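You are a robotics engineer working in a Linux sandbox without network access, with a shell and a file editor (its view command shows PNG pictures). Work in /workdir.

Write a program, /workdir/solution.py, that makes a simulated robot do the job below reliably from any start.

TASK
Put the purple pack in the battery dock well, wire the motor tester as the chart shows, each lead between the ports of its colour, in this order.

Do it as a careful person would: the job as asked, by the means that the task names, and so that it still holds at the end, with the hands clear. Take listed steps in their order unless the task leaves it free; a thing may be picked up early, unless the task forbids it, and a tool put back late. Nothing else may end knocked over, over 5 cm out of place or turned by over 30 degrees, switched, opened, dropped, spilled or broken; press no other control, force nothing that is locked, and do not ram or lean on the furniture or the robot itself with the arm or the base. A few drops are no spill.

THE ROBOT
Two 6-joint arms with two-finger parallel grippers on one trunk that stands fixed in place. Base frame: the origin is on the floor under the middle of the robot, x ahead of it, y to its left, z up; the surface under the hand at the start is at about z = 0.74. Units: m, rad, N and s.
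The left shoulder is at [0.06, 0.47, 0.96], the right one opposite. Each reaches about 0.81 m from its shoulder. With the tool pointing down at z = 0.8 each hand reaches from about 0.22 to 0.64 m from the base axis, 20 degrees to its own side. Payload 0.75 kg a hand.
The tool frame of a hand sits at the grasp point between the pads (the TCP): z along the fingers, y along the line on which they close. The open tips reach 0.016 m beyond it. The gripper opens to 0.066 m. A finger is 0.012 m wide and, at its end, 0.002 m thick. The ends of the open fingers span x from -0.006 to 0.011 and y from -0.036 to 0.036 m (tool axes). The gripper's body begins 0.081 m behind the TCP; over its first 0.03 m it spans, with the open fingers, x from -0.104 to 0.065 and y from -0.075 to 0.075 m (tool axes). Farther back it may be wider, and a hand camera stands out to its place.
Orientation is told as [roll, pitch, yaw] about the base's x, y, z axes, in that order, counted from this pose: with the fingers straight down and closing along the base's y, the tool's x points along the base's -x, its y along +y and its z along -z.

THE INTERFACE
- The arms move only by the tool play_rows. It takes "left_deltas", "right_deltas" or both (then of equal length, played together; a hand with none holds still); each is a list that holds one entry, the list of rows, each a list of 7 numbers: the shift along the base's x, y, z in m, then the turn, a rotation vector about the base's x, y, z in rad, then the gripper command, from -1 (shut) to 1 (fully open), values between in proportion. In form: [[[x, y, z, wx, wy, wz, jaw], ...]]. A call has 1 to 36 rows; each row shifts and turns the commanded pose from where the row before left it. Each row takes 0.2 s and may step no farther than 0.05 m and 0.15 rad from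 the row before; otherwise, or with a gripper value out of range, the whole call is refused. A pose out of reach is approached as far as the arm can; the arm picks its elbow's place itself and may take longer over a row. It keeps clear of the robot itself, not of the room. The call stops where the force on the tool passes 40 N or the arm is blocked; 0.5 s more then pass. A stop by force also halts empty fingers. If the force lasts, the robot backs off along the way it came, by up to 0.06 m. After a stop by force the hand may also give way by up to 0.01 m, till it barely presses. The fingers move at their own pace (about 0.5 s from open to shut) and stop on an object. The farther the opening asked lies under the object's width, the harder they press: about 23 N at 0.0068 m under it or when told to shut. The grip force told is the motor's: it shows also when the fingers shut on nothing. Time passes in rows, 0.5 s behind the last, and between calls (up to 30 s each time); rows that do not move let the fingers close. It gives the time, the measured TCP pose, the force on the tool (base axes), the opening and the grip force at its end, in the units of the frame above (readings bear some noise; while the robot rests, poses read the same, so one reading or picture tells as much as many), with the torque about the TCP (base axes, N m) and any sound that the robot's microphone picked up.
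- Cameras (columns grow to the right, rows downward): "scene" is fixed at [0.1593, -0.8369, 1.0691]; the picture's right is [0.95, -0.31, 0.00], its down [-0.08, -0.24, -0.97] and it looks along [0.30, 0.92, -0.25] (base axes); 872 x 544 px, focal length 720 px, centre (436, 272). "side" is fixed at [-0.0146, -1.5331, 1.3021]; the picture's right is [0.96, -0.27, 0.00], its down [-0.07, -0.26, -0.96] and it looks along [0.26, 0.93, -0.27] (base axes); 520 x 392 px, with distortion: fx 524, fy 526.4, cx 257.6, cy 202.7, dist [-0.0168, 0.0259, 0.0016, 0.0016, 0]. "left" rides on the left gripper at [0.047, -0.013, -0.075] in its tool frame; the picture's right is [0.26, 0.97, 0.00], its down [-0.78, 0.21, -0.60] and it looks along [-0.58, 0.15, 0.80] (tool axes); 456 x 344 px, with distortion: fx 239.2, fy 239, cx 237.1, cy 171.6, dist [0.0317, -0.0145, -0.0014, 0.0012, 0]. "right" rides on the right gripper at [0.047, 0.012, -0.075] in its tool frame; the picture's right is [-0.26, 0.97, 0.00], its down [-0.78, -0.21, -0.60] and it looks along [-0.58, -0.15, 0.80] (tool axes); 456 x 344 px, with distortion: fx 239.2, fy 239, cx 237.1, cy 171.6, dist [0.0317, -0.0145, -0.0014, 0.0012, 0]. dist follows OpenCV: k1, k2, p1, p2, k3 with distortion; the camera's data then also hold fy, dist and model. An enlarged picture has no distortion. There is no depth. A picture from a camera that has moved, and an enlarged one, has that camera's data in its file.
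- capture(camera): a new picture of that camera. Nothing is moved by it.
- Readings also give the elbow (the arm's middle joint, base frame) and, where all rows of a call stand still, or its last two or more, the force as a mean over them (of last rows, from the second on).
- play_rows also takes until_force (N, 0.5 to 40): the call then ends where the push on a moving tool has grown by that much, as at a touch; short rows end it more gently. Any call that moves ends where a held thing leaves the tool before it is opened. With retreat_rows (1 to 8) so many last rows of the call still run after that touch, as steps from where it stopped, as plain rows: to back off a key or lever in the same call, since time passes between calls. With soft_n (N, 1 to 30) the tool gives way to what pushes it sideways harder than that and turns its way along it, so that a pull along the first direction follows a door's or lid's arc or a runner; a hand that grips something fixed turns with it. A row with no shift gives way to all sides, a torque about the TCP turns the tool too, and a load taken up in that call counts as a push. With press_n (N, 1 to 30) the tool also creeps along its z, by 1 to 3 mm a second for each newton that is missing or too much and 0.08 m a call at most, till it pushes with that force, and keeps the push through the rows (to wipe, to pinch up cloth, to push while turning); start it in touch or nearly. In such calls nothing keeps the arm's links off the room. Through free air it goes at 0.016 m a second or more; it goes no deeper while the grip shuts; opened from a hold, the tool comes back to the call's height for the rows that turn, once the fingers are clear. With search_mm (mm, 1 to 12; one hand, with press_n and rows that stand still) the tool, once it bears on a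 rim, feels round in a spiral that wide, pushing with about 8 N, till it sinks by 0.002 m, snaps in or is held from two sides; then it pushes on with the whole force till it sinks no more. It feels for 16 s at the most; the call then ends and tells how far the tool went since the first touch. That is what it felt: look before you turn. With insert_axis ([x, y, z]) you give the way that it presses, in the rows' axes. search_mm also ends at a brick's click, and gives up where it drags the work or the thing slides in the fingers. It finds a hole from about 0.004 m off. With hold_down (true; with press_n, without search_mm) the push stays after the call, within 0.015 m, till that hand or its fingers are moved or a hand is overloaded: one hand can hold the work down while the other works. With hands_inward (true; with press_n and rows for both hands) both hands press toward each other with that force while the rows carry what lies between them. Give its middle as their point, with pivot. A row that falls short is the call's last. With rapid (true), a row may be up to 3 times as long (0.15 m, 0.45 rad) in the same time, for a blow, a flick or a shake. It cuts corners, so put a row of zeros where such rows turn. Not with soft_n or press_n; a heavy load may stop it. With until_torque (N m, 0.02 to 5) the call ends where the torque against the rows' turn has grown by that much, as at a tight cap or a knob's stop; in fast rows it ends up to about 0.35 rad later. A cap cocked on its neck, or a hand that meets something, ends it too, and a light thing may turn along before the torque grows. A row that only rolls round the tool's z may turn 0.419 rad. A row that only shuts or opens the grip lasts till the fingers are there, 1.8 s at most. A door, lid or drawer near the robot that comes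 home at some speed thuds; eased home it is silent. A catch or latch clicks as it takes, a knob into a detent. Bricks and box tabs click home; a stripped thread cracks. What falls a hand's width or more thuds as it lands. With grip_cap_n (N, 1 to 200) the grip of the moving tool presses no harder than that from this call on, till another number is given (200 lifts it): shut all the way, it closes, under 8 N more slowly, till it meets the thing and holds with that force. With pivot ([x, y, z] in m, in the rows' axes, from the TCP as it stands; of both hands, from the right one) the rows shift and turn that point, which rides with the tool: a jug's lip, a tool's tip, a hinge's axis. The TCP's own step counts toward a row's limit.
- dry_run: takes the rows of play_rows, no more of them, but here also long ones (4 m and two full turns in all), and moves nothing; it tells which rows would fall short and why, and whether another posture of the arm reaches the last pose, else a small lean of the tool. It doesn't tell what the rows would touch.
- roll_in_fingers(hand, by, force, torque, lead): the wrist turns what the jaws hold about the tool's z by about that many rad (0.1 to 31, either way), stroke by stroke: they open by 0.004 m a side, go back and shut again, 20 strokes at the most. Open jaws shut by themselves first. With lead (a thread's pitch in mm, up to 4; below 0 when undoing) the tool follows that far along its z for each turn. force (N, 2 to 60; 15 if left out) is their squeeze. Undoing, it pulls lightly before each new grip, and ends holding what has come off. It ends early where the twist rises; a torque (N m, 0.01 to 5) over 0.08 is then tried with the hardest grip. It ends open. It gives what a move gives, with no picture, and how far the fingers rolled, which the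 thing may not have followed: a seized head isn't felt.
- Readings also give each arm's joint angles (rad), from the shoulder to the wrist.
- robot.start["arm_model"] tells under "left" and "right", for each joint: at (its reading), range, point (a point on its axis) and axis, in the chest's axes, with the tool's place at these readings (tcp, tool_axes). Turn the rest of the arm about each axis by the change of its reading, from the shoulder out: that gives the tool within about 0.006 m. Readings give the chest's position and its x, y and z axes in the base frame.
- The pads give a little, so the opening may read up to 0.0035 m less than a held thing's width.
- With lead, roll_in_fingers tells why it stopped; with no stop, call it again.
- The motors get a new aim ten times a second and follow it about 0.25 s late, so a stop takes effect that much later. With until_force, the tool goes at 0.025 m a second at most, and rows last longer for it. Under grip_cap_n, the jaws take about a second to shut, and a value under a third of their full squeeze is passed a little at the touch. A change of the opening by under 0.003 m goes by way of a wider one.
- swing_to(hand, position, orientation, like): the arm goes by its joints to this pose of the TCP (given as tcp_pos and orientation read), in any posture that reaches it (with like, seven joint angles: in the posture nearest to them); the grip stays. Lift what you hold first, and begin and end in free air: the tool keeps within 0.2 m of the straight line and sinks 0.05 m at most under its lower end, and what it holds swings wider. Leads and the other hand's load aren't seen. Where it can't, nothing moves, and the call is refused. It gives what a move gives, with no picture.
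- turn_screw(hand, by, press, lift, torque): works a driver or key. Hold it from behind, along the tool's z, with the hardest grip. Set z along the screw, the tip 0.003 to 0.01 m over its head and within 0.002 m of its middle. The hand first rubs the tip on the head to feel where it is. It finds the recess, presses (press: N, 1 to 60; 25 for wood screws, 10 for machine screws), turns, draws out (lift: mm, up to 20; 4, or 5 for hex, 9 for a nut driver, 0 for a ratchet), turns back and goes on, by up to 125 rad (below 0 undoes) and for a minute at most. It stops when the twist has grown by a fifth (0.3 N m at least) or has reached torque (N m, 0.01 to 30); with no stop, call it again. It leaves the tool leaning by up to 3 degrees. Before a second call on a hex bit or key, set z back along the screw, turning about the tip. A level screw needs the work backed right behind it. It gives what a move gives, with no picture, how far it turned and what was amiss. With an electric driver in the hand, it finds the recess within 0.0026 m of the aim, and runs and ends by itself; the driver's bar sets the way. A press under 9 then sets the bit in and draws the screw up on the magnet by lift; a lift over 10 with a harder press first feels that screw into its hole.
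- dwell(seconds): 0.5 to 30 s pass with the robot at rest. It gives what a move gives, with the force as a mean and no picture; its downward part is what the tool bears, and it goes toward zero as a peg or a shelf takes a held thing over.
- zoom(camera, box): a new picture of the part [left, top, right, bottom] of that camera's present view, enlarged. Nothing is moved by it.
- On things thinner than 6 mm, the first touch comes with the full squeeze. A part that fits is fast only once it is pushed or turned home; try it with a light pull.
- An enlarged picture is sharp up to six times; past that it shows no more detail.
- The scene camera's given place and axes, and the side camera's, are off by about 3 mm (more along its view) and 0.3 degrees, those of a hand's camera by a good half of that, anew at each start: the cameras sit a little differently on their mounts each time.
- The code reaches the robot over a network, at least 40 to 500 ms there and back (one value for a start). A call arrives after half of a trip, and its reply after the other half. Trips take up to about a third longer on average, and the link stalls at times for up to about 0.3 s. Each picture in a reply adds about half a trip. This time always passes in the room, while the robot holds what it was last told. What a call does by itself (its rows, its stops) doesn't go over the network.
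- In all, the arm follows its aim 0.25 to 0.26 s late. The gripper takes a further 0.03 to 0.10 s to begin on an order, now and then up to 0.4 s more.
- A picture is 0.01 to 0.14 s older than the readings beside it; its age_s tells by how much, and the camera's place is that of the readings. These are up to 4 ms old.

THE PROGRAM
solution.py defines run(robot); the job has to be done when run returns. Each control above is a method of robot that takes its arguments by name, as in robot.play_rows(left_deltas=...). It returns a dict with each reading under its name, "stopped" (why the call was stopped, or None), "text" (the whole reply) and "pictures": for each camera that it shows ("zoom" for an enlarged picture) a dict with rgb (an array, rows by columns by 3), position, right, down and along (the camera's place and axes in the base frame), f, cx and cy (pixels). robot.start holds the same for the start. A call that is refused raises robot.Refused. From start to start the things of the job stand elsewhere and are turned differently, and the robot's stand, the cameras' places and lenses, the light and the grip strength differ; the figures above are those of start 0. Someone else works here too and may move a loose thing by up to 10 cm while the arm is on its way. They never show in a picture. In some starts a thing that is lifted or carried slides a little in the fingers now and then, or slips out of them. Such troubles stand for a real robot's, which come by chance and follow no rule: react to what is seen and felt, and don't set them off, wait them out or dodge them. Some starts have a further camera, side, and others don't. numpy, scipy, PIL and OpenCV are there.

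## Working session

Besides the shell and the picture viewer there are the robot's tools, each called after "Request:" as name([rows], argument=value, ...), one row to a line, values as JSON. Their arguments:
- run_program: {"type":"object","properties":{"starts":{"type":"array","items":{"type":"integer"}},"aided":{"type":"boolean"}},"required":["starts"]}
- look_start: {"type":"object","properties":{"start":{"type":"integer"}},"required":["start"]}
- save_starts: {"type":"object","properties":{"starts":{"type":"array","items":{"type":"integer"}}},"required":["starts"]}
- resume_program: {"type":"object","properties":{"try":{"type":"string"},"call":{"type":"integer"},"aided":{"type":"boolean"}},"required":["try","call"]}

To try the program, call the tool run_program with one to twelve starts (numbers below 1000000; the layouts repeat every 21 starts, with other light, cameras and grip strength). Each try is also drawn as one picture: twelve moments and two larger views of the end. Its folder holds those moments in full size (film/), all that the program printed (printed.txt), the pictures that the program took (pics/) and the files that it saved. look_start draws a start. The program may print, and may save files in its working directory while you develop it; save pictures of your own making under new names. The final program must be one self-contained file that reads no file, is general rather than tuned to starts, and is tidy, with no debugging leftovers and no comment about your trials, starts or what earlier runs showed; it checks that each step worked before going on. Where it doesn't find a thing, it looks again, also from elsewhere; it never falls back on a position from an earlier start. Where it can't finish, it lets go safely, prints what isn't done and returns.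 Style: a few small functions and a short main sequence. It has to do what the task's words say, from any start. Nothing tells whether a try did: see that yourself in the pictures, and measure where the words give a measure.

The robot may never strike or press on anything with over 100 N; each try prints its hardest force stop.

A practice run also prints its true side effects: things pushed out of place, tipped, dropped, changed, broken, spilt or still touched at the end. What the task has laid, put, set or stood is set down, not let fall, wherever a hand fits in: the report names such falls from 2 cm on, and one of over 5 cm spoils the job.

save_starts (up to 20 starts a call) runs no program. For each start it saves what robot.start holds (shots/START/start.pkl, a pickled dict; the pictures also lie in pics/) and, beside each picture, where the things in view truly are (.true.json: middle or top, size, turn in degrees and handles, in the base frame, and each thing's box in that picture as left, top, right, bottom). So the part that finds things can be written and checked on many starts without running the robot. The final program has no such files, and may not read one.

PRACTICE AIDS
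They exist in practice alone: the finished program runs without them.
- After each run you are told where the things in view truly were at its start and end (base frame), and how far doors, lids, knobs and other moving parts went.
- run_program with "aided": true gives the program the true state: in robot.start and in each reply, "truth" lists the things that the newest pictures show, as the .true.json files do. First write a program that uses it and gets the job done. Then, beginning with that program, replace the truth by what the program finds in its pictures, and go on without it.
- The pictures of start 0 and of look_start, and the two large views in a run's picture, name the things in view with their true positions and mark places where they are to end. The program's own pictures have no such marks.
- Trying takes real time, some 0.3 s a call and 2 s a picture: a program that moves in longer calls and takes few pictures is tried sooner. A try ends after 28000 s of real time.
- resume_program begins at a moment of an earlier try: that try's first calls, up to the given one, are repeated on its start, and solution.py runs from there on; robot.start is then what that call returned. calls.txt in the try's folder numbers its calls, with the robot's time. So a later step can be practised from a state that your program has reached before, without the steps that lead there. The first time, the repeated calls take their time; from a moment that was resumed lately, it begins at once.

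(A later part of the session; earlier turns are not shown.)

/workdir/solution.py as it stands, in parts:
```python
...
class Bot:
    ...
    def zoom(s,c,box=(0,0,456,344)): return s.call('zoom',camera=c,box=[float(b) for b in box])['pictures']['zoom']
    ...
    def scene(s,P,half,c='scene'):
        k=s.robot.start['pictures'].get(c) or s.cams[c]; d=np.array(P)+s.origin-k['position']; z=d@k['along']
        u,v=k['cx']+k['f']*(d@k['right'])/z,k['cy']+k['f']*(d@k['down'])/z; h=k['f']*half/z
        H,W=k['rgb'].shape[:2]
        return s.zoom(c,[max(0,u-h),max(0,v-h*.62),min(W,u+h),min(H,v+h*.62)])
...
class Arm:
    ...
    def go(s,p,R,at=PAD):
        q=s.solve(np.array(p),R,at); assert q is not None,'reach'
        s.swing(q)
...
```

View /workdir/v/a.png

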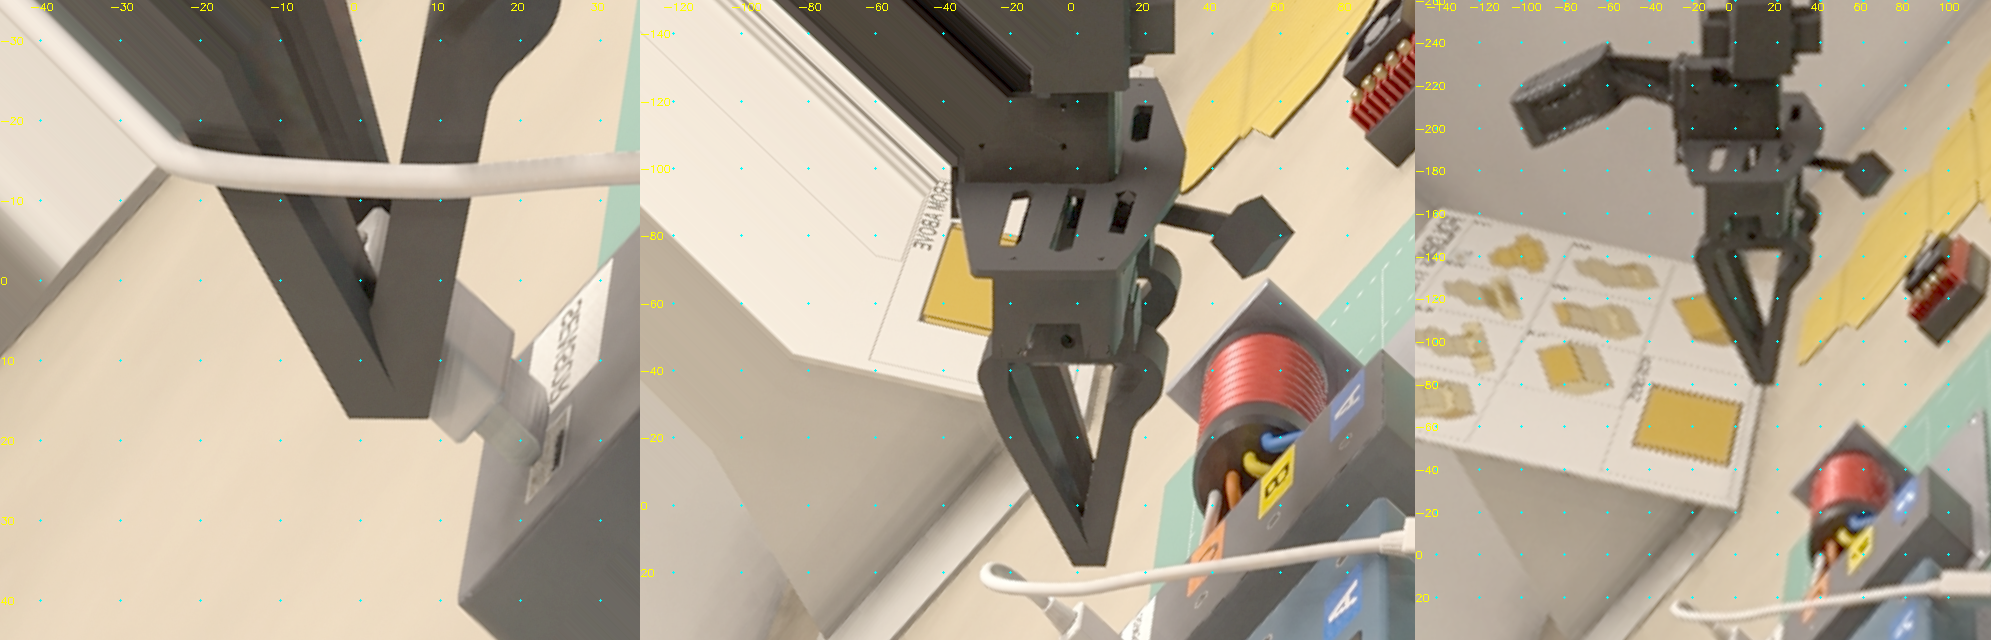

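```bash
mkdir -p /workdir/src; cd /workdir/src; cat > a_geo.py <<'E'
"""Lays the battery pack in its dock and wires the motor tester.

Everything is worked out in the bench frame: its origin is the middle of the dock
on the table, and its axes are those of the robot's base. The hand cameras are
located against a model of the bench, which also calibrates the arms as they go.
"""
import itertools
from dataclasses import dataclass, field

import cv2
import numpy as np
from scipy.spatial.transform import Rotation

MM = 1e-3
TABLE = 0.74
X, Y, UP = np.eye(3)


class Setback(Exception):
    """A step did not work; the caller may look again and retry."""


# ---------------------------------------------------------------- geometry

def mm(*values):
    return np.array(values, float) * MM


def unit(v):
    return v / (np.linalg.norm(v, axis=-1, keepdims=True) + 1e-12)


def rot(vector):
    return Rotation.from_rotvec(vector).as_matrix()


def rotvec(R):
    return Rotation.from_matrix(R).as_rotvec()


def rot_y(a):
    c, s = np.cos(a), np.sin(a)
    return np.array([[c, 0, s], [0, 1.0, 0], [-s, 0, c]])


def rot_z(a):
    c, s = np.cos(a), np.sin(a)
    return np.array([[c, -s, 0], [s, c, 0], [0, 0, 1.0]])


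FINGERS_DOWN = np.diag([-1.0, 1, -1])


def tool(heading, lean, roll=0):
    """Tool axes, from degrees. The camera faces the heading; leaning points the fingers that way."""
    return Rotation.from_euler("xyz", [roll, -lean, heading], degrees=True).as_matrix() @ FINGERS_DOWN


def frame(axis, across):
    """Axes with z along `axis` and y as near to `across` as can be."""
    x = unit(np.cross(across, axis))
    return np.stack([x, np.cross(axis, x), axis], -1)


UPPER_ARM, FOREARM, HAND, KINK = 0.30594, 0.3, 0.1997, 0.1974


def shoulder(side):
    return np.array([0.06, -0.47 * side, 0.96])


def forward(q, side):
    """Tool pose in the base frame; side is -1 for the left arm and 1 for the right."""
    waist = rot_z(side * q[0])
    fore = waist @ rot_y(q[1] + q[2])
    R = fore @ rot_z(side * q[3]) @ rot_y(q[4]) @ rot_z(side * q[5])
    upper = (waist @ rot_y(q[1] + KINK))[:, 2]
    return shoulder(side) + UPPER_ARM * upper + FOREARM * fore[:, 2] + HAND * R[:, 2], R


def inverse(p, R, side):
    wrist = p - HAND * R[:, 2] - shoulder(side)
    d = np.linalg.norm(wrist)
    if not 0.1 < d < UPPER_ARM + FOREARM - 1e-4:
        return None
    azimuth, polar = np.arctan2(wrist[1], wrist[0]), np.arccos(wrist[2] / d)
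    upper = polar - np.arccos((UPPER_ARM**2 + d * d - FOREARM**2) / (2 * UPPER_ARM * d))
    fore = polar + np.arccos((FOREARM**2 + d * d - UPPER_ARM**2) / (2 * FOREARM * d))
    W = (rot_z(azimuth) @ rot_y(fore)).T @ R
    return np.array([side * azimuth, upper - KINK, fore - upper + KINK, side * np.arctan2(W[1, 2], W[0, 2]),
                     np.arccos(np.clip(W[2, 2], -1, 1)), side * np.arctan2(W[2, 1], -W[2, 0])])


def difference(a, b):
    """The shift and turn that lead from pose b to pose a."""
    return np.r_[a[0] - b[0], rotvec(a[1] @ b[1].T)]


def jacobian(pose_of, x):
    here = pose_of(x)
    return np.array([difference(pose_of(x + step), here) for step in np.eye(len(x)) * 1e-6]).T / 1e-6


E
cat > b_bench.py <<'E'
# ---------------------------------------------------------------- the bench

PAINT = dict(mat=(100, 135, 105), table=(195, 160, 118), tester=(78, 93, 102), motor=(103, 91, 83),
             dock=(224, 195, 162), ring=(165, 152, 140), purple=(110, 45, 135), white=(250, 240, 220),
             orange=(243, 118, 35), yellow=(237, 195, 39), blue=(46, 92, 170), red=(205, 40, 30),
             black=(32, 26, 22))
TOP = 34 * MM
PORT_ROW = dict(white=48, orange=16, yellow=-16, blue=-48)
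SUPPLY_ROW = dict(red=18, black=-18)
MAT = mm(-261.9, 92.8, -177.6, 521.9)
SOLIDS = mm((-63, 63, 78, 229, 0, 33.5), (-63, 63, 268, 322, 0, 33.5), (-25, 25, 322, 405, 0, 48),
            (-75, 75, 66, 241, 0, 3.5), (-75, 75, 256, 419, 0, 3.5), (-66, 66, -41, 41, 0, 3.5),
            (-54, 54, -29, 29, 0, 16))


def edge(a, b, left, right, count, ridge=False):
    """Model rows along a level edge (mm): place, direction, colour step from right to left, ridge flag."""
    a, b = mm(*a), mm(*b)
    step = np.log(np.add(PAINT[left], 25.0) / np.add(PAINT[right], 25.0))
    return [[*(a + (b - a) * t), *unit(b - a), *step, ridge] for t in (np.arange(count) + 0.5) / count]


def rectangle(x, y, z, dx, dy, inner, outer, counts, cut=1.5):
    corners = np.array([(x - dx, y - dy, z), (x + dx, y - dy, z), (x + dx, y + dy, z), (x - dx, y + dy, z)])
    rows = []
    for k, (a, b) in enumerate(zip(corners, np.roll(corners, -1, 0))):
        rows += edge(a + cut * unit(b - a), b - cut * unit(b - a), inner, outer, counts[k % 2])
    return rows


def hole(x, y, z, radius):
    rows = []
    for a in np.arange(8) * np.pi / 4:
        rim, tangent = (x, y, z) + radius * rot_z(a)[:, 0], 0.1 * rot_z(a)[:, 1]
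        rows += edge(rim - tangent, rim + tangent, "black", "ring", 1)
    return rows


def bench_model():
    """The mat with its grid, the coloured labels with their ports, the display and the dock."""
    rows = rectangle(-84.55, 172.15, 0, 177.35, 349.75, "mat", "table", (24, 48))
    for x in np.arange(-227.27, 80, 50):
        rows += edge((x, -155, 0), (x, 500, 0), "white", "mat", 80, ridge=True)
    for y in np.arange(-147.95, 510, 50):
        rows += edge((-240, y, 0), (70, y, 0), "white", "mat", 40, ridge=True)
    for colour, x in PORT_ROW.items():
        for box, label, port in (("tester", 187.1, 212), ("motor", 307.2, 282)):
            rows += rectangle(x, label, 34, 7.6, 13.1, colour, box, (4, 6))
            slot = rectangle(x, port, 34, 2.55, 6.4, "black", "ring", (1, 3), 0.5)
            rows += slot if colour == "white" else hole(x, port, 34, 2.05)
    for colour, x in SUPPLY_ROW.items():
        rows += rectangle(x, 118.05, 34, 6.5, 14.05, colour, "tester", (4, 6)) + hole(x, 92, 34, 3.05)
    rows += rectangle(-46, 126.1, 34, 9.9, 38, "black", "tester", (4, 14))
    rows += rectangle(0, 0, 3.4, 66, 40, "dock", "mat", (20, 12), 3)
    return np.array(rows)


BENCH = bench_model()


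def hidden(points, eye, solids):
    """Which points lie behind one of the boxes, seen from the eye."""
    sight = eye - points
    sight[np.abs(sight) < 1e-9] = 1e-9
    blocked = np.zeros(len(points), bool)
    for box in solids:
        t = np.stack([(box[0::2] - points) / sight, (box[1::2] - points) / sight])
        enter, leave = t.min(0).max(1), t.max(0).min(1)
        blocked |= (leave > np.maximum(enter, 1e-4)) & (enter < 1)
    return blocked


# ---------------------------------------------------------------- locating a camera

class View:
    """A picture with its camera's pose p, R (columns: right, down, along)."""

    def __init__(self, picture):
        self.rgb, self.f = picture["rgb"], picture["f"]
        self.centre = np.array([picture["cx"], picture["cy"]]) - 0.5
        self.p = np.array(picture["position"], float)
        self.R = Rotation.from_matrix(np.array([picture[k] for k in ("right", "down", "along")]).T).as_matrix()
        self.log = cv2.GaussianBlur(np.log(self.rgb.astype(np.float32) + 25), (0, 0), 0.8)
        self.free = np.ones(self.rgb.shape[:2], np.float32)

    def within(self, p, R):
        """The same view, told in the frame that has the pose p, R."""
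        other = copy.copy(self)
        other.p, other.R = R.T @ (self.p - p), R.T @ self.R
        return other

    def pixel(self, points):
        q = (points - self.p) @ self.R
        return self.centre + self.f * q[..., :2] / np.maximum(q[..., 2:], 1e-4)

    def ray(self, pixels):
        return np.insert((pixels - self.centre) / self.f, 2, 1, -1) @ self.R.T

    def shows(self, points):
        return sample(self.free, self.pixel(points), cv2.BORDER_CONSTANT) > 0.99

    def gradient(self, points, normals):
        """How many pixels each point moves along its normal in the picture, per metre of shift."""
        depth = (points - self.p) @ self.R[:, 2:]
        off_centre = (normals * (self.pixel(points) - self.centre)).sum(1)
        return np.c_[normals * self.f, -off_centre] / depth @ self.R.T


def sample(image, pixels, border=cv2.BORDER_REPLICATE):
    flat = np.clip(pixels.reshape(-1, 2), -9, 9999).astype(np.float32)
    grid = np.resize(flat, (len(flat) // 512 + 1, 512, 2))
    values = cv2.remap(image, grid, None, cv2.INTER_LINEAR, borderMode=border)
    return values.reshape(-1, *image.shape[2:])[:len(flat)].reshape(*pixels.shape[:-1], *image.shape[2:])


def across(view, pixels, normals, reach):
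    """A function that gives the colour profiles along the normals, shifted by up to four pixels."""
    line = pixels[:, None] + normals[:, None] * np.arange(-reach - 4, reach + 5)[:, None]
    tangent = normals[:, None, ::-1] * [-1, 1]
    profile = sum(sample(view.log, line + side * tangent) for side in (-1.5, 0, 1.5)) / 3
    return lambda shift: profile[:, 4 + shift:profile.shape[1] - 4 + shift]


def edge_responses(view, model, solids, reach):
    """For each visible model point: the match along its normal, its raw strength and the pose Jacobian."""
    model = model[view.shows(model[:, :3])]
    model = model[~hidden(model[:, :3], view.p, solids)]
    points, direction, step, is_ridge = model[:, :3], model[:, 3:6], model[:, None, 6:9], model[:, 9:] > 0
    pixels = view.pixel(points)
    normals = unit(view.pixel(points + direction * 1e-4) - pixels)[:, ::-1] * [-1, 1]
    scale = (normals * (view.pixel(points + np.cross(UP, direction) * 1e-4) - pixels)).sum(1) * 10
    normals *= np.sign(scale)[:, None]
    at = across(view, pixels, normals, reach)
    along = ((at(1) - at(-1)) * unit(step)).sum(2)
    alike = np.clip((unit(at(2) - at(-2)) * unit(step)).sum(2), 0, 1)
    edges = np.tanh(2.5 * along / np.linalg.norm(step, axis=2)) * alike**4
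    width = np.clip(np.round(np.abs(scale) / 2 - 0.2), 0, 2).astype(int)[:, None, None]
    a, b = np.choose(width, [at(2), at(3), at(4)]), np.choose(width, [at(-2), at(-3), at(-4)])
    crest = (at(0) - (a + b) / 2)[..., 0]
    on_mat = np.minimum(a[..., 1] - a[..., 0], b[..., 1] - b[..., 0]) > 0
    ridges = np.tanh(12 * (crest - 0.35 * np.abs(a - b)[..., 0])) * on_mat
    g = view.gradient(points, normals)
    match = np.clip(np.where(is_ridge, ridges, edges), 0, 1)
    return match, np.where(is_ridge, crest, along), -np.c_[g, np.cross(points - view.p, g)], is_ridge


def nearest_peaks(match, raw):
    """The offset in pixels of the best nearby peak of each profile, and its weight."""
    reach = match.shape[1] // 2
    offsets, rows = np.arange(-reach, reach + 1), np.arange(len(match))
    peaks = match * (raw >= np.roll(raw, 1, 1)) * (raw >= np.roll(raw, -1, 1)) * (np.abs(offsets) < reach)
    j = np.clip((peaks / (1 + (offsets / reach)**2)).argmax(1), 1, 2 * reach - 1)
    a, b, c = raw[rows, j - 1], raw[rows, j], raw[rows, j + 1]
    return offsets[j] + np.clip(0.5 * (a - c) / np.minimum(a - 2 * b + c, -1e-6), -0.5, 0.5), peaks[rows, j]


def robust_step(J, offsets, weights, error, information, reach):
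    """The pose step that fits the edge offsets, outliers aside: step, final weights and information."""
    step = np.zeros(J.shape[1])
    for scale in (reach / 2, reach / 4, 0.6):
        w = weights / (1 + ((offsets - J @ step) / scale)**2)**2
        H = (J.T * w) @ J + information
        step = np.linalg.solve(H, J.T @ (w * offsets) - information @ error)
    return step, w, H


def polish_camera(view, model, solids, prior, information):
    for reach in (6, 4, 3, 3):
        match, raw, J, _ = edge_responses(view, model, solids, reach)
        error = difference((view.p, view.R), prior)
        step, w, H = robust_step(J, *nearest_peaks(match, raw), error, information, reach)
        view.p, view.R = view.p + step[:3], rot(step[3:]) @ view.R
    return w.sum() - error @ information @ error / 2, view.p, view.R, np.linalg.inv(H)


def locate(view, model, solids, covariance, tries=4):
    """Searches the camera pose at which the model's edges fit: score, p, R and covariance."""
    view, rng = copy.copy(view), np.random.default_rng(0)
    prior, spread = (view.p, view.R), np.linalg.cholesky(covariance)
    J = edge_responses(view, model, solids, 1)[2]
    if len(J) < 20:
        return 0, *prior, covariance
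    reach = int(np.clip(3 * np.median(np.linalg.norm(J @ spread, axis=1)), 6, 90))
    match, _, J, is_ridge = edge_responses(view, model, solids, reach)
    some = rng.permutation(len(J))[:500]
    match, J = (match * (2 - is_ridge))[some].astype(np.float32), J[some] @ spread

    def score(guesses, blur):
        soft = cv2.GaussianBlur(match, (2 * int(3 * blur) + 1, 1), blur)
        soft = np.pad(soft - soft.mean(1)[:, None], ((0, 0), (1, 1)))
        j = np.clip(np.rint(guesses @ J.T).astype(int) + reach + 1, 0, 2 * reach + 2)
        return soft[np.arange(len(J)), j].sum(-1) * blur - (guesses**2).sum(-1) / 2

    guesses, blur = rng.normal(size=(4000, 6)) * 1.2, max(reach / 14, 1)
    guesses = guesses[np.argsort(-score(guesses, blur))[:24]]
    for k in range(6):
        guesses, scores = climb(guesses, lambda g: score(g, max(blur * 0.8**(k + 1), 1)), 0.35 * 0.7**k, rng)
    fits, tried = [], []
    for guess in guesses[np.argsort(-scores)]:
        if len(tried) < tries and all(np.abs(J @ (guess - other)).mean() > 3 for other in tried):
            tried.append(guess)
            view.p, view.R = prior[0] + (spread @ guess)[:3], rot((spread @ guess)[3:]) @ prior[1]
            fits.append(polish_camera(view, model, solids, prior, np.linalg.inv(covariance)))
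    return max(fits, key=lambda fit: fit[0])


def climb(guesses, score, step, rng, count=60):
    """Moves each guess to the best of its random neighbours."""
    near = guesses[:, None] + rng.normal(size=(len(guesses), count, guesses.shape[1])) * step
    near[:, 0] = guesses
    scores = score(near)
    return near[np.arange(len(near)), scores.argmax(1)], scores.max(1)


def greenness(rgb):
    r, g, b = np.log(rgb.astype(np.float32) + 10).transpose(2, 0, 1)
    return np.clip((g - np.maximum(r, b - 0.05) - 0.02) / 0.08, 0, 1)


def find_bench(picture):
    """The bench frame's origin in the base frame, from a picture that shows the mat, and the fit's score."""
    view, cell = View(picture), 4 * MM
    floor = np.stack(np.meshgrid(np.arange(0, 0.9, cell), np.arange(-0.7, 0.9, cell), TABLE, indexing="ij"), -1)[:, :, 0]
    green = (sample(greenness(view.rgb), view.pixel(floor)) - 0.15) * view.shows(floor)
    size = np.round((MAT[1::2] - MAT[0::2]) / cell).astype(int)
    cover = cv2.boxFilter(green, -1, (size[1], size[0]), normalize=False, borderType=cv2.BORDER_CONSTANT)
    origin = floor.reshape(-1, 3)[cover.argmax()] - np.r_[(MAT[1::2] + MAT[0::2]) / 2, 0]
    spread = np.diag([0.015, 0.02, 0.004, 0.006, 0.006, 0.006])
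    score, eye, _, _ = locate(view.within(origin, np.eye(3)), BENCH, SOLIDS, spread**2, 6)
    return view.p - eye, score


E
sed -i 's/^import itertools/import copy\nimport itertools/' a_geo.py
cat > d_arm.py <<'E'
# ---------------------------------------------------------------- the arms

LOWEST = np.array([-3.0, -1.7, 0.42, -2.9, 0.2, -3.0])
HIGHEST = np.array([3.0, 1.2, 3.0, 2.9, 2.1, 3.0])
STIFFNESS = np.array([43, 265, 227, 10.4, 37.1, 10.4])
PAD = mm(3.5, 0, 10.4)
FULL_OPENING = 66 * MM
# A finger's cross sections, from its tip up: z, least x, greatest x and thickness.
FINGER = mm((16.5, -1.5, 8.5, 2), (-20, -22.5, 16, 19), (-38, -29, 26, 30), (-70, -27, 22, 40))


def sag(q):
    """By how much the joints hang below their command."""
    hand, fore = (rot_y(q[1] + q[2]) @ rot_z(q[3]) @ rot_y(q[4]))[0, 2], np.sin(q[1] + q[2])
    return mm(0, -16 * np.sin(q[1] + KINK) - 11.5 * fore - hand, -9 * fore - 2 * hand, 0, 2 * np.cos(q[3]) * hand, 0)


def slack(load):
    """By how much friction makes the joints trail their command."""
    return mm(4.5, 6.4, 8, 3, 3.5, 5) + [0, 0.3, 0, 0, 0, 0] * np.abs(load)


def finger_sections(gap, side):
    return np.array([[(x, side * (gap / 2 + y), z) for x, y in ((x0, 0), (x1, 0), (x1, thick), (x0, thick))]
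                     for z, x0, x1, thick in FINGER])


class Arm:
    """One arm, moved in the bench frame.

    `errors` is estimated from the pictures: the six joints' offsets, the camera's shift
    and turn on its mount, and the base's place in the bench frame.
    """

    def __init__(self, robot, name, origin):
        self.robot, self.name, self.side = robot, name, -1 if name == "left" else 1
        self.errors = np.r_[np.zeros(12), -origin]
        self.covariance = np.diag(np.repeat([0.01, 0.04, 0.0025, 0.003, 0.007], 3)**2)
        self.jaw, self.bias = 1.0, np.zeros(6)
        self.read(robot.start)
        self.load, self.last_seen = sag(self.q), self.q
        self.command = self.q + self.load

    def read(self, reply):
        """Takes the readings over; the tool's pose refines the rounded joint angles."""
        self.reply, self.gap = reply, reply[self.name + "_finger_gap"]
        q = np.delete(reply[self.name + "_joint angles"], 2)
        R = Rotation.from_euler("xyz", reply[self.name + "_orientation"]).as_matrix() @ FINGERS_DOWN
        weight = np.repeat([10, 2.5], 3)
        J = jacobian(self.nominal, q) * weight[:, None]
        miss = difference((np.array(reply[self.name + "_tcp_pos"]), R), self.nominal(q)) * weight
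        self.q = q + np.linalg.solve(J.T @ J + np.eye(6), J.T @ miss)

    def nominal(self, q):
        return forward(q, self.side)

    def pose(self, at=PAD, q=None, errors=None):
        """Where the point `at` of the tool truly is, and the tool's axes."""
        errors = self.errors if errors is None else errors
        p, R = self.nominal((self.q if q is None else q) + errors[:6])
        return p + errors[12:] + R @ at, R

    def solve(self, p, R, at=PAD):
        q = inverse(p - R @ at - self.errors[12:], R, self.side)
        if q is not None and np.all((q - self.errors[:6] > LOWEST) & (q - self.errors[:6] < HIGHEST)):
            return q - self.errors[:6]
        return None

    def look(self, box=(0, 0, 456, 344), calibrate=True):
        """A picture from the hand's camera, placed in the bench frame."""
        view = View(self.robot.zoom(camera=self.name, box=[float(b) for b in box])["pictures"]["zoom"])
        mount = view.within(*self.nominal(self.q))

        def camera(errors):
            p, R = self.pose(mount.p + errors[6:9], errors=errors)
            return p, R @ rot(errors[9:12]) @ mount.R

        for side in (-1, 1):
            sections = finger_sections(self.gap, side)
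            for pair in zip(sections, sections[1:]):
                hull = cv2.convexHull(np.int32(mount.pixel(np.concatenate(pair))))
                cv2.fillConvexPoly(view.free, hull, 0)
        view.p, view.R = camera(self.errors)
        view.located = calibrate and self.calibrate(view, jacobian(camera, self.errors))
        view.p, view.R = camera(self.errors)
        view.tool = self.pose(np.zeros(3))
        return view

    def calibrate(self, view, H):
        """One Kalman step on the errors, from where the bench appears in the view."""
        self.covariance[:6, :6] += np.eye(6) * 0.0012**2 * min(np.abs(self.q - self.last_seen).max(), 1)
        self.last_seen = self.q
        noise = np.diag(np.repeat([0.0003, 0.001], 3)**2)
        S = H @ self.covariance @ H.T + noise
        score, p, R, covariance = locate(view, BENCH, SOLIDS, 2 * S)
        if score < 25:
            return False
        gain = self.covariance @ H.T @ np.linalg.inv(S)
        left = np.linalg.inv(np.linalg.inv(covariance + noise) + np.linalg.inv(S))
        self.errors = self.errors + gain @ difference((p, R), (view.p, view.R))
        self.covariance = self.covariance - gain @ (S - left) @ gain.T
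        return True

    def send(self, commands, rest=0, **options):
        """Plays the joint commands as rows; False if the robot stopped short."""
        poses, rows = [self.nominal(q) for q in [self.command, *commands]], []
        for a, b in zip(poses, poses[1:]):
            step = difference(b, a)
            count = int(max(np.linalg.norm(step[:3]) / 0.049, np.linalg.norm(step[3:]) / 0.149)) + 1
            rows += [[*(step / count).tolist(), self.jaw]] * count
        rows += [[0, 0, 0, 0, 0, 0, self.jaw]] * rest
        for first in range(0, len(rows), 36):
            self.read(self.robot.play_rows(**{self.name + "_deltas": [rows[first:first + 36]]}, **options))
            if self.reply["stopped"]:
                self.command = self.q
                return False
        self.command = [self.command, *commands][-1]
        return True

    def grip(self, opening, **options):
        self.jaw = float(np.clip(2 * opening / FULL_OPENING - 1, -1, 1))
        self.send([], 1, **options)
        return self.gap

    def swing(self, p, R, at=PAD):
        """Goes by the joints, through free air."""
        goal = self.solve(p, R, at)
        if goal is None:
            raise Setback("out of reach")
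        self.load, self.bias = sag(goal), np.zeros(6)
        command = goal + self.load + np.sign(goal - self.q) * slack(self.load)
        p, R = self.nominal(command)
        angles = Rotation.from_matrix(R @ FINGERS_DOWN).as_euler("xyz")
        self.read(self.robot.swing_to(hand=self.name, position=p.tolist(), orientation=angles.tolist(),
                                      like=np.insert(command, 2, 0).tolist()))
        self.command = self.q if self.reply["stopped"] else command

    def path(self, p, R, at=PAD, speed=1.0):
        """Joint angles along the straight line, spinning the tool whichever way the wrist allows."""
        start, before = self.pose(at)
        tilt = unit(np.cross(before[:, 2], R[:, 2])) * np.arccos(np.clip(before[:, 2] @ R[:, 2], -1, 1))
        twist = rotvec((rot(tilt) @ before).T @ R)[2]
        for spin in (twist, twist - 2 * np.pi * np.sign(twist)):
            n = int(max(np.linalg.norm(p - start) / 0.035, np.hypot(np.linalg.norm(tilt), spin) / 0.125) / speed) + 1
            path = [self.q]
            for t in np.r_[0.35, 1:n, n - 0.35, n] / n if n > 1 else [1]:
                q = self.solve(start + (p - start) * t, rot(tilt * t) @ before @ rot_z(spin * t), at)
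                if q is None or np.abs(q - path[-1]).max() > 1:
                    break
                path.append(q)
            else:
                return path
        return None

    def follow(self, path, at=PAD, push=0):
        """Leads the joints by their sag and friction, and by what a downward push (N) takes."""
        lag, commands = self.command - path[0] - self.load - self.bias, []
        for a, b in zip(path, path[1:]):
            self.load = sag(b)
            if push:
                self.load = self.load - push * jacobian(lambda q: self.pose(at, q), b)[2] / STIFFNESS
            lead = np.sign(b - a) * slack(self.load)
            lag = np.where(np.abs(b - a) > 1e-5, np.where(lag * lead < 0, 0.8 * lead, lead), lag)
            commands.append(b + self.load + self.bias + lag)
        arrived = self.send(commands)
        if arrived and not push:
            lag, band, way = self.command - self.q - self.load - self.bias, slack(self.load), self.q - path[0]
            moved = (np.abs(way) > 1e-3) & (way * (path[-1] - path[-2]) > 0)
            excess = lag - np.where(moved, np.sign(way) * band, np.clip(lag, -band, band))
            self.bias = np.clip(self.bias + [0.7, 0.7, 0.7, 0, 0, 0] * excess, -0.008, 0.008)
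        return arrived

    def line(self, p, R, at=PAD, speed=1.0):
        path = self.path(p, R, at, speed)
        if path is None:
            raise Setback("no straight way")
        if not self.follow(path, at):
            raise Setback("the hand met something")

    def nudge(self, p, R, at=PAD, push=0):
        """A small step toward the pose, by those joints that have a real part in it."""
        weight, moving = np.repeat([1, 0.04], 3), np.ones(6)
        J = jacobian(lambda q: self.pose(at, q), self.q) * weight[:, None]
        miss = difference((p, R), self.pose(at)) * weight
        for _ in range(2):
            step = np.linalg.solve((J * moving).T @ (J * moving) + np.eye(6) * 0.015**2, (J * moving).T @ miss)
            moving = np.abs(step) > 8e-4
        self.follow([self.q, self.q + step * moving], at, push)

    def settle(self, p, R, at=PAD, tolerance=0.6 * MM, tries=4):
        for _ in range(tries):
            if np.linalg.norm((self.pose(at)[0] - p) * [1, 1, 0.6]) > tolerance:
                self.nudge(p, R, at)

    def aim(self, target, distance, heading, lean):
        """Swings to where the camera sees the target just beyond the fingertips, leaning as the reach needs."""
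        at = np.array([-0.2 * distance, 0, distance])
        away = unit((target - shoulder(self.side) - self.errors[12:]) * [1, 1, 0])
        for extra, spin in itertools.product(np.radians(range(0, 50, 8)), (0, 20, -20, 45, -45)):
            R = rot(np.cross(away, UP) * extra) @ tool(heading + spin, lean)
            q = self.solve(target, R, at)
            if q is not None and q[2] > 0.6 and q[4] > 0.3:
                return self.swing(target, R, at)
        raise Setback("no view of the place")

    def park(self):
        self.swing(np.array([0.27, -0.36 * self.side, 1.08]) + self.errors[12:], tool(0, 0))


E
cat > z_dev.py <<'E'


# ======== development only
import pickle, time, os
np.set_printoptions(precision=4, suppress=True, linewidth=190, legacy='1.25')
def log(*a): open('log.txt', 'a').write('%d t=%.0f ' % (REC.n, REC.t) + ' '.join(map(str, a)) + '\n')
def r1(v): return (np.asarray(v) * 1e3).round(1)
class Recorder:
    def __init__(s, robot):
        global REC; REC = s
        s.robot, s.start, s.Refused, s.n, s.pics, s.t = robot, robot.start, robot.Refused, 0, 0, robot.start.get('t', 0)
        s.truth = robot.start.get('truth'); s.f = open('rec.pkl', 'wb')
    def keep(s, **kw): pickle.dump(dict(n=s.n, pic=s.pics, truth=s.truth, **kw), s.f); s.f.flush()
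    def __getattr__(s, name):
        def call(**kw):
            r = getattr(s.robot, name)(**kw); s.n += 1; s.t = r.get('t', s.t); s.truth = r.get('truth', s.truth); s.pics += len(r.get('pictures', {}))
            ex = {k: v for k, v in r.items() if k in ('heard', 'stopped') and v}
            if ex: log('   !', ex)
            s.keep(kind='call', name=name, kw=kw, r={k: v for k, v in r.items() if k not in ('pictures', 'text', 'truth')})
            return r
        return call
def slim(v): return {k: x for k, x in v.__dict__.items() if k not in ('rgb', 'log', 'free', 'maps')} | dict(mask=cv2.imencode('.png', np.uint8(v.free * 255))[1])
_look = Arm.look
def look(s, *a, **kw):
    before = s.pose()[0]; v = _look(s, *a, **kw); v.pic = REC.pics; v.hand = s.name; v.gap = s.gap
    REC.keep(kind='view', view=slim(v)); log('  look', s.name, 'pic', v.pic, v.located and '%.0f' % SCORE[0], r1(s.pose()[0] - before)); return v
Arm.look = look
_locate = locate; SCORE = [0]
def locate(*a, **kw):
    r = _locate(*a, **kw); SCORE[0] = r[0]; return r
E
cat > x1.py <<'E'
SURVEY = dict(left=[((-90, 250), 220, -10, 0), ((-170, 440), 210, -90, -10), ((-170, 260), 200, -90, 0), ((-10, 250), 130, 5, 42), ((-160, 300), 190, 90, -25), ((-160,110),190,-40,0)],
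              right=[((-90, 40), 220, 10, 0), ((-170, -130), 210, 90, -10), ((-170, 30), 200, 90, 0), ((-10, 50), 130, 0, 42), ((-160, -30), 190, -90, -25), ((10, -120), 190, 20, 5)])
def run(robot):
    robot = Recorder(robot); origin, score = find_bench(robot.start['pictures']['scene']); robot.keep(kind='origin', origin=origin)
    arms = [Arm(robot, h, origin) for h in ('left', 'right')]
    arms[1].park()
    for a in arms:
        for (x, y), d, h, l in SURVEY[a.name]:
            a.aim(mm(x, y, 0), d * MM, h, l); a.look()
        log(np.degrees(a.errors[:6]), r1(a.errors[6:])); a.park()
E
cat > /workdir/mk.sh <<'E'
cd /workdir/src; cat [a-w]_*.py > lib.py; cat lib.py z_dev.py $1.py > ../solution.py
E
sh /workdir/mk.sh x1; python3 -c "import runpy; runpy.run_path('/workdir/solution.py')"
```

```text
(no output)
```

Request:
run_program(starts=[21,23,26,28,29,33,35,38], aided=true)

```text
start 21: the program ran to its end; ended at 37 s after 27 calls; force stops 0; side effects: none; picture: runs/012_start21/film.png
truly, at the start (base frame, m): purple pack middle [0.51, -0.281, 0.752], turned 152.0 degrees; battery dock well top [0.542, -0.152, 0.744], turned -90.0 degrees; blue lead middle [0.432, 0.115, 0.743]; blue plug middle [0.402, 0.228, 0.746], turned 13.0 degrees; blue plug middle [0.456, 0.001, 0.746], turned -166.0 degrees; yellow lead middle [0.445, -0.235, 0.743]; yellow plug middle [0.468, -0.121, 0.746], turned -13.0 degrees; yellow plug middle [0.415, -0.348, 0.746], turned 167.0 degrees; orange lead middle [0.442, 0.239, 0.743]; orange plug middle [0.436, 0.355, 0.746], turned 1.0 degrees; orange plug middle [0.446, 0.122, 0.746], turned -175.0 degrees; white lead middle [0.388, -0.059, 0.743]; white plug middle [0.381, 0.055, 0.744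], turned 2.0 degrees; white plug middle [0.389, -0.173, 0.744], turned -178.0 degrees; red lead middle [0.298, 0.144, 0.743]; red plug middle [0.288, 0.258, 0.746], turned 3.0 degrees
truly, at the end (base frame, m): purple pack middle [0.51, -0.281, 0.752], turned 152.0 degrees; battery dock well top [0.542, -0.152, 0.744], turned -90.0 degrees; blue lead middle [0.432, 0.115, 0.743]; blue plug middle [0.402, 0.228, 0.746], turned 13.0 degrees; blue plug middle [0.456, 0.001, 0.746], turned -166.0 degrees; yellow lead middle [0.445, -0.235, 0.743]; yellow plug middle [0.468, -0.121, 0.746], turned -13.0 degrees; yellow plug middle [0.415, -0.348, 0.746], turned 167.0 degrees; orange lead middle [0.442, 0.239, 0.743]; orange plug middle [0.436, 0.355, 0.746], turned 1.0 degrees; orange plug middle [0.446, 0.122, 0.746], turned -175.0 degrees; white lead middle [0.388, -0.059, 0.743]; white plug middle [0.381, 0.055, 0.744], turned 2.0 degrees; white plug middle [0.389, -0.173, 0.744], turned -178.0 degrees; red lead middle [0.298, 0.144, 0.743]; red plug middle [0.288, 0.258, 0.746], turned 3.0 degrees

start 23: the program ran to its end; ended at 43 s after 27 calls; force stops 0; side effects: none; picture: runs/012_start23/film.png
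truly, at the start (base frame, m): purple pack middle [0.511, -0.237, 0.752], turned -167.0 degrees; battery dock well top [0.542, -0.102, 0.744], turned -90.0 degrees; blue lead middle [0.451, 0.217, 0.743]; blue plug middle [0.445, 0.334, 0.746], turned 1.0 degrees; blue plug middle [0.451, 0.101, 0.746], turned -179.0 degrees; yellow lead middle [0.42, -0.078, 0.743]; yellow plug middle [0.413, 0.038, 0.746], turned 2.0 degrees; yellow plug middle [0.421, -0.195, 0.746], turned -178.0 degrees; orange lead middle [0.385, 0.26, 0.743]; orange plug middle [0.376, 0.376, 0.746], turned 3.0 degrees; orange plug middle [0.388, 0.144, 0.746], turned -177.0 degrees; white lead middle [0.365, -0.098, 0.743]; white plug middle [0.35, 0.015, 0.744], turned 6.0 degrees; white plug middle [0.374, -0.212, 0.744], turned -174.0 degrees; red lead middle [0.343, 0.312, 0.743]; red plug middle [0.338, 0.426, 0.746], turned 1.0 degrees
truly, at the end (base frame, m): purple pack middle [0.511, -0.237, 0.752], turned -167.0 degrees; battery dock well top [0.542, -0.102, 0.744], turned -90.0 degrees; blue lead middle [0.451, 0.217, 0.743]; blue plug middle [0.445, 0.334, 0.746], turned 1.0 degrees; blue plug middle [0.451, 0.101, 0.746], turned -179.0 degrees; yellow lead middle [0.42, -0.078, 0.743]; yellow plug middle [0.413, 0.038, 0.746], turned 2.0 degrees; yellow plug middle [0.421, -0.195, 0.746], turned -178.0 degrees; orange lead middle [0.385, 0.26, 0.743]; orange plug middle [0.376, 0.376, 0.746], turned 3.0 degrees; orange plug middle [0.388, 0.144, 0.746], turned -177.0 degrees; white lead middle [0.365, -0.098, 0.743]; white plug middle [0.35, 0.015, 0.744], turned 6.0 degrees; white plug middle [0.374, -0.212, 0.744], turned -174.0 degrees; red lead middle [0.343, 0.312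, 0.743]; red plug middle [0.338, 0.426, 0.746], turned 1.0 degrees

start 26: the program ran to its end; ended at 41 s after 27 calls; force stops 0; side effects: none; picture: runs/012_start26/film.png
truly, at the start (base frame, m): purple pack middle [0.542, -0.203, 0.752], turned -108.0 degrees; battery dock well top [0.492, -0.102, 0.744], turned -90.0 degrees; blue lead middle [0.377, 0.199, 0.743]; blue plug middle [0.398, 0.313, 0.746], turned -12.0 degrees; blue plug middle [0.35, 0.085, 0.746], turned 168.0 degrees; yellow lead middle [0.39, -0.015, 0.743]; yellow plug middle [0.398, 0.101, 0.746], turned -5.0 degrees; yellow plug middle [0.376, -0.131, 0.746], turned 175.0 degrees; orange lead middle [0.323, 0.281, 0.743]; orange plug middle [0.317, 0.397, 0.746], turned 1.0 degrees; orange plug middle [0.322, 0.164, 0.746], turned -179.0 degrees; white lead middle [0.313, -0.013, 0.743]; white plug middle [0.315, 0.101, 0.744], turned -3.0 degrees; white plug middle [0.304, -0.126, 0.744], turned 177.0 degrees; red lead middle [0.27, 0.26, 0.743]; red plug middle [0.261, 0.374, 0.746], turned 3.0 degrees
truly, at the end (base frame, m): purple pack middle [0.542, -0.203, 0.752], turned -108.0 degrees; battery dock well top [0.492, -0.102, 0.744], turned -90.0 degrees; blue lead middle [0.377, 0.199, 0.743]; blue plug middle [0.398, 0.313, 0.746], turned -12.0 degrees; blue plug middle [0.35, 0.085, 0.746], turned 168.0 degrees; yellow lead middle [0.39, -0.015, 0.743]; yellow plug middle [0.398, 0.101, 0.746], turned -5.0 degrees; yellow plug middle [0.376, -0.131, 0.746], turned 175.0 degrees; orange lead middle [0.323, 0.281, 0.743]; orange plug middle [0.317, 0.397, 0.746], turned 1.0 degrees; orange plug middle [0.322, 0.164, 0.746], turned -179.0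 degrees; white lead middle [0.313, -0.013, 0.743]; white plug middle [0.315, 0.101, 0.744], turned -3.0 degrees; white plug middle [0.304, -0.126, 0.744], turned 177.0 degrees; red lead middle [0.27, 0.26, 0.743]; red plug middle [0.261, 0.374, 0.746], turned 3.0 degrees

start 28: the program ran to its end; ended at 35 s after 27 calls; force stops 0; side effects: none; picture: runs/012_start28/film.png
truly, at the start (base frame, m): purple pack middle [0.572, -0.163, 0.752], turned 50.0 degrees; battery dock well top [0.542, -0.052, 0.744], turned -90.0 degrees; blue lead middle [0.459, 0.317, 0.743]; blue plug middle [0.459, 0.433, 0.746], turned -2.0 degrees; blue plug middle [0.453, 0.2, 0.746], turned 178.0 degrees; yellow lead middle [0.462, -0.086, 0.743]; yellow plug middle [0.438, 0.028, 0.746], turned 9.0 degrees; yellow plug middle [0.481, -0.201, 0.746], turned -169.0 degrees; orange lead middle [0.379, 0.266, 0.745]; orange plug middle [0.348, 0.378, 0.746], turned 18.0 degrees; orange plug middle [0.385, 0.151, 0.746], turned 178.0 degrees; white lead middle [0.42, -0.013, 0.743]; white plug middle [0.437, 0.1, 0.744], turned -11.0 degrees; white plug middle [0.397, -0.125, 0.744], turned 170.0 degrees; red lead middle [0.378, 0.275, 0.743]; red plug middle [0.405, 0.385, 0.746], turned -7.0 degrees
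truly, at the end (base frame, m): purple pack middle [0.572, -0.163, 0.752], turned 50.0 degrees; battery dock well top [0.542, -0.052, 0.744], turned -90.0 degrees; blue lead middle [0.459, 0.317, 0.743]; blue plug middle [0.459, 0.433, 0.746], turned -2.0 degrees; blue plug middle [0.453, 0.2, 0.746], turned 178.0 degrees; yellow lead middle [0.462, -0.086, 0.743]; yellow plug middle [0.438, 0.028, 0.746], turned 9.0 degrees; yellow plug middle [0.481, -0.201, 0.746], turned -169.0 degrees; orange lead middle [0.379, 0.266, 0.745]; orange plug middle [0.348, 0.378, 0.746], turned 18.0 degrees; orange plug middle [0.385, 0.151, 0.746], turned 178.0 degrees; white lead middle [0.42, -0.013, 0.743]; white plug middle [0.437, 0.1, 0.744], turned -11.0 degrees; white plug middle [0.397, -0.125, 0.744], turned 170.0 degrees; red lead middle [0.378, 0.275, 0.743]; red plug middle [0.405, 0.385, 0.746], turned -7.0 degrees

start 29: the program ran to its end; ended at 43 s after 27 calls; force stops 0; side effects: none; picture: runs/012_start29/film.png
truly, at the start (base frame, m): purple pack middle [0.506, -0.129, 0.752], turned 15.0 degrees; battery dock well top [0.542, -0.002, 0.744], turned -90.0 degrees; blue lead middle [0.417, 0.322, 0.743]; blue plug middle [0.415, 0.439, 0.746], turned 0.0 degrees; blue plug middle [0.413, 0.206, 0.746], turned 180.0 degrees; yellow lead middle [0.426, -0.006, 0.744]; yellow plug middle [0.429, 0.11, 0.746], turned -3.0 degrees; yellow plug middle [0.417, -0.122, 0.746], turned 178.0 degrees; orange lead middle [0.343, 0.32, 0.745]; orange plug middle [0.338, 0.436, 0.746], turned 0.0 degrees; orange plug middle [0.34, 0.203, 0.746], turned 179.0 degrees; white lead middle [0.374, 0.025, 0.743]; white plug middle [0.367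, 0.139, 0.744], turned 2.0 degrees; white plug middle [0.374, -0.089, 0.744], turned -178.0 degrees; red lead middle [0.368, 0.417, 0.743]; red plug middle [0.401, 0.526, 0.746], turned -10.0 degrees
truly, at the end (base frame, m): purple pack middle [0.506, -0.129, 0.752], turned 15.0 degrees; battery dock well top [0.542, -0.002, 0.744], turned -90.0 degrees; blue lead middle [0.417, 0.322, 0.743]; blue plug middle [0.415, 0.439, 0.746], turned 0.0 degrees; blue plug middle [0.413, 0.206, 0.746], turned 180.0 degrees; yellow lead middle [0.426, -0.006, 0.744]; yellow plug middle [0.429, 0.11, 0.746], turned -3.0 degrees; yellow plug middle [0.417, -0.122, 0.746], turned 178.0 degrees; orange lead middle [0.343, 0.32, 0.745]; orange plug middle [0.338, 0.436, 0.746], turned 0.0 degrees; orange plug middle [0.34, 0.203, 0.746], turned 179.0 degrees; white lead middle [0.374, 0.025, 0.743]; white plug middle [0.367, 0.139, 0.744], turned 2.0 degrees; white plug middle [0.374, -0.089, 0.744], turned -178.0 degrees; red lead middle [0.368, 0.417, 0.743]; red plug middle [0.401, 0.526, 0.746], turned -10.0 degrees

start 33: the program ran to its end; ended at 41 s after 27 calls; force stops 0; side effects: none; picture: runs/012_start33/film.png
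truly, at the start (base frame, m): purple pack middle [0.6, -0.208, 0.752], turned 125.0 degrees; battery dock well top [0.542, -0.102, 0.744], turned -90.0 degrees; blue lead middle [0.451, 0.159, 0.743]; blue plug middle [0.447, 0.276, 0.746], turned 3.0 degrees; blue plug middle [0.45, 0.042, 0.746], turned -179.0 degrees; yellow lead middle [0.465, -0.192, 0.743]; yellow plug middle [0.469, -0.075, 0.746], turned -4.0 degrees; yellow plug middle [0.454, -0.308, 0.746], turned 176.0 degrees; orange lead middle [0.401, 0.276, 0.743]; orange plug middle [0.392, 0.393, 0.746], turned 3.0 degrees; orange plug middle [0.402, 0.16, 0.746], turned -178.0 degrees; white lead middle [0.329, -0.055, 0.743]; white plug middle [0.315, 0.059, 0.744], turned 4.0 degrees; white plug middle [0.337, -0.168, 0.744], turned -175.0 degrees; red lead middle [0.429, 0.337, 0.743]; red plug middle [0.426, 0.451, 0.746], turned -6.0 degrees
truly, at the end (base frame, m): purple pack middle [0.6, -0.208, 0.752], turned 125.0 degrees; battery dock well top [0.542, -0.102, 0.744], turned -90.0 degrees; blue lead middle [0.451, 0.159, 0.743]; blue plug middle [0.447, 0.276, 0.746], turned 3.0 degrees; blue plug middle [0.45, 0.042, 0.746], turned -179.0 degrees; yellow lead middle [0.465, -0.192, 0.743]; yellow plug middle [0.469, -0.075, 0.746], turned -4.0 degrees; yellow plug middle [0.454, -0.308, 0.746], turned 176.0 degrees; orange lead middle [0.401, 0.276, 0.743]; orange plug middle [0.392, 0.393, 0.746], turned 3.0 degrees; orange plug middle [0.402, 0.16, 0.746], turned -178.0 degrees; white lead middle [0.329, -0.055, 0.743]; white plug middle [0.315, 0.059, 0.744], turned 4.0 degrees; white plug middle [0.337, -0.168, 0.744], turned -175.0 degrees; red lead middle [0.429, 0.337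, 0.743]; red plug middle [0.426, 0.451, 0.746], turned -6.0 degrees

start 35: the program ran to its end; ended at 38 s after 27 calls; force stops 0; side effects: none; picture: runs/012_start35/film.png
truly, at the start (base frame, m): purple pack middle [0.506, -0.15, 0.752], turned 12.0 degrees; battery dock well top [0.492, -0.002, 0.744], turned -90.0 degrees; blue lead middle [0.382, 0.336, 0.744]; blue plug middle [0.373, 0.452, 0.746], turned 3.0 degrees; blue plug middle [0.383, 0.219, 0.746], turned -178.0 degrees; yellow lead middle [0.379, 0.033, 0.743]; yellow plug middle [0.382, 0.149, 0.746], turned -3.0 degrees; yellow plug middle [0.37, -0.083, 0.746], turned 177.0 degrees; orange lead middle [0.307, 0.33, 0.743]; orange plug middle [0.308, 0.447, 0.746], turned -2.0 degrees; orange plug middle [0.299, 0.214, 0.746], turned 178.0 degrees; white lead middle [0.337, 0.1, 0.743]; white plug middle [0.34, 0.214, 0.744], turned -3.0 degrees; white plug middle [0.327, -0.014, 0.744], turned 177.0 degrees; red lead middle [0.384, 0.414, 0.743]; red plug middle [0.415, 0.524, 0.746], turned -18.0 degrees
truly, at the end (base frame, m): purple pack middle [0.506, -0.15, 0.752], turned 12.0 degrees; battery dock well top [0.492, -0.002, 0.744], turned -90.0 degrees; blue lead middle [0.382, 0.336, 0.744]; blue plug middle [0.373, 0.452, 0.746], turned 3.0 degrees; blue plug middle [0.383, 0.219, 0.746], turned -178.0 degrees; yellow lead middle [0.379, 0.033, 0.743]; yellow plug middle [0.382, 0.149, 0.746], turned -3.0 degrees; yellow plug middle [0.37, -0.083, 0.746], turned 177.0 degrees; orange lead middle [0.307, 0.33, 0.743]; orange plug middle [0.308, 0.447, 0.746], turned -2.0 degrees; orange plug middle [0.299, 0.214, 0.746], turned 178.0 degrees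; white lead middle [0.337, 0.1, 0.743]; white plug middle [0.34, 0.214, 0.744], turned -3.0 degrees; white plug middle [0.327, -0.014, 0.744], turned 177.0 degrees; red lead middle [0.384, 0.414, 0.743]; red plug middle [0.415, 0.524, 0.746], turned -18.0 degrees

start 38: the program ran to its end; ended at 42 s after 27 calls; force stops 0; side effects: none; picture: runs/012_start38/film.png
truly, at the start (base frame, m): purple pack middle [0.456, -0.314, 0.752], turned -90.0 degrees; battery dock well top [0.492, -0.202, 0.744], turned -90.0 degrees; blue lead middle [0.371, 0.173, 0.743]; blue plug middle [0.371, 0.289, 0.746], turned -1.0 degrees; blue plug middle [0.366, 0.056, 0.746], turned 179.0 degrees; yellow lead middle [0.392, -0.257, 0.743]; yellow plug middle [0.396, -0.14, 0.746], turned -4.0 degrees; yellow plug middle [0.382, -0.373, 0.746], turned 176.0 degrees; orange lead middle [0.382, 0.012, 0.743]; orange plug middle [0.406, 0.126, 0.746], turned -14.0 degrees; orange plug middle [0.351, -0.1, 0.746], turned 166.0 degrees; white lead middle [0.307, -0.209, 0.743]; white plug middle [0.31, -0.095, 0.744], turned -3.0 degrees; white plug middle [0.297, -0.323, 0.744], turned 177.0 degrees; red lead middle [0.229, 0.036, 0.743]; red plug middle [0.227, 0.15, 0.746], turned -1.0 degrees
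truly, at the end (base frame, m): purple pack middle [0.456, -0.314, 0.752], turned -90.0 degrees; battery dock well top [0.492, -0.202, 0.744], turned -90.0 degrees; blue lead middle [0.371, 0.173, 0.743]; blue plug middle [0.371, 0.289, 0.746], turned -1.0 degrees; blue plug middle [0.366, 0.056, 0.746], turned 179.0 degrees; yellow lead middle [0.392, -0.257, 0.743]; yellow plug middle [0.396, -0.14, 0.746], turned -4.0 degrees; yellow plug middle [0.382, -0.373, 0.746], turned 176.0 degrees; orange lead middle [0.382, 0.012, 0.743]; orange plug middle [0.406, 0.126, 0.746], turned -14.0 degrees; orange plug middle [0.351, -0.1, 0.746], turned 166.0 degrees; white lead middle [0.307, -0.209, 0.743]; white plug middle [0.31, -0.095, 0.744], turned -3.0 degrees; white plug middle [0.297, -0.323, 0.744], turned 177.0 degrees; red lead middle [0.229, 0.036, 0.743]; red plug middle [0.227, 0.15, 0.746], turned -1.0 degrees
```

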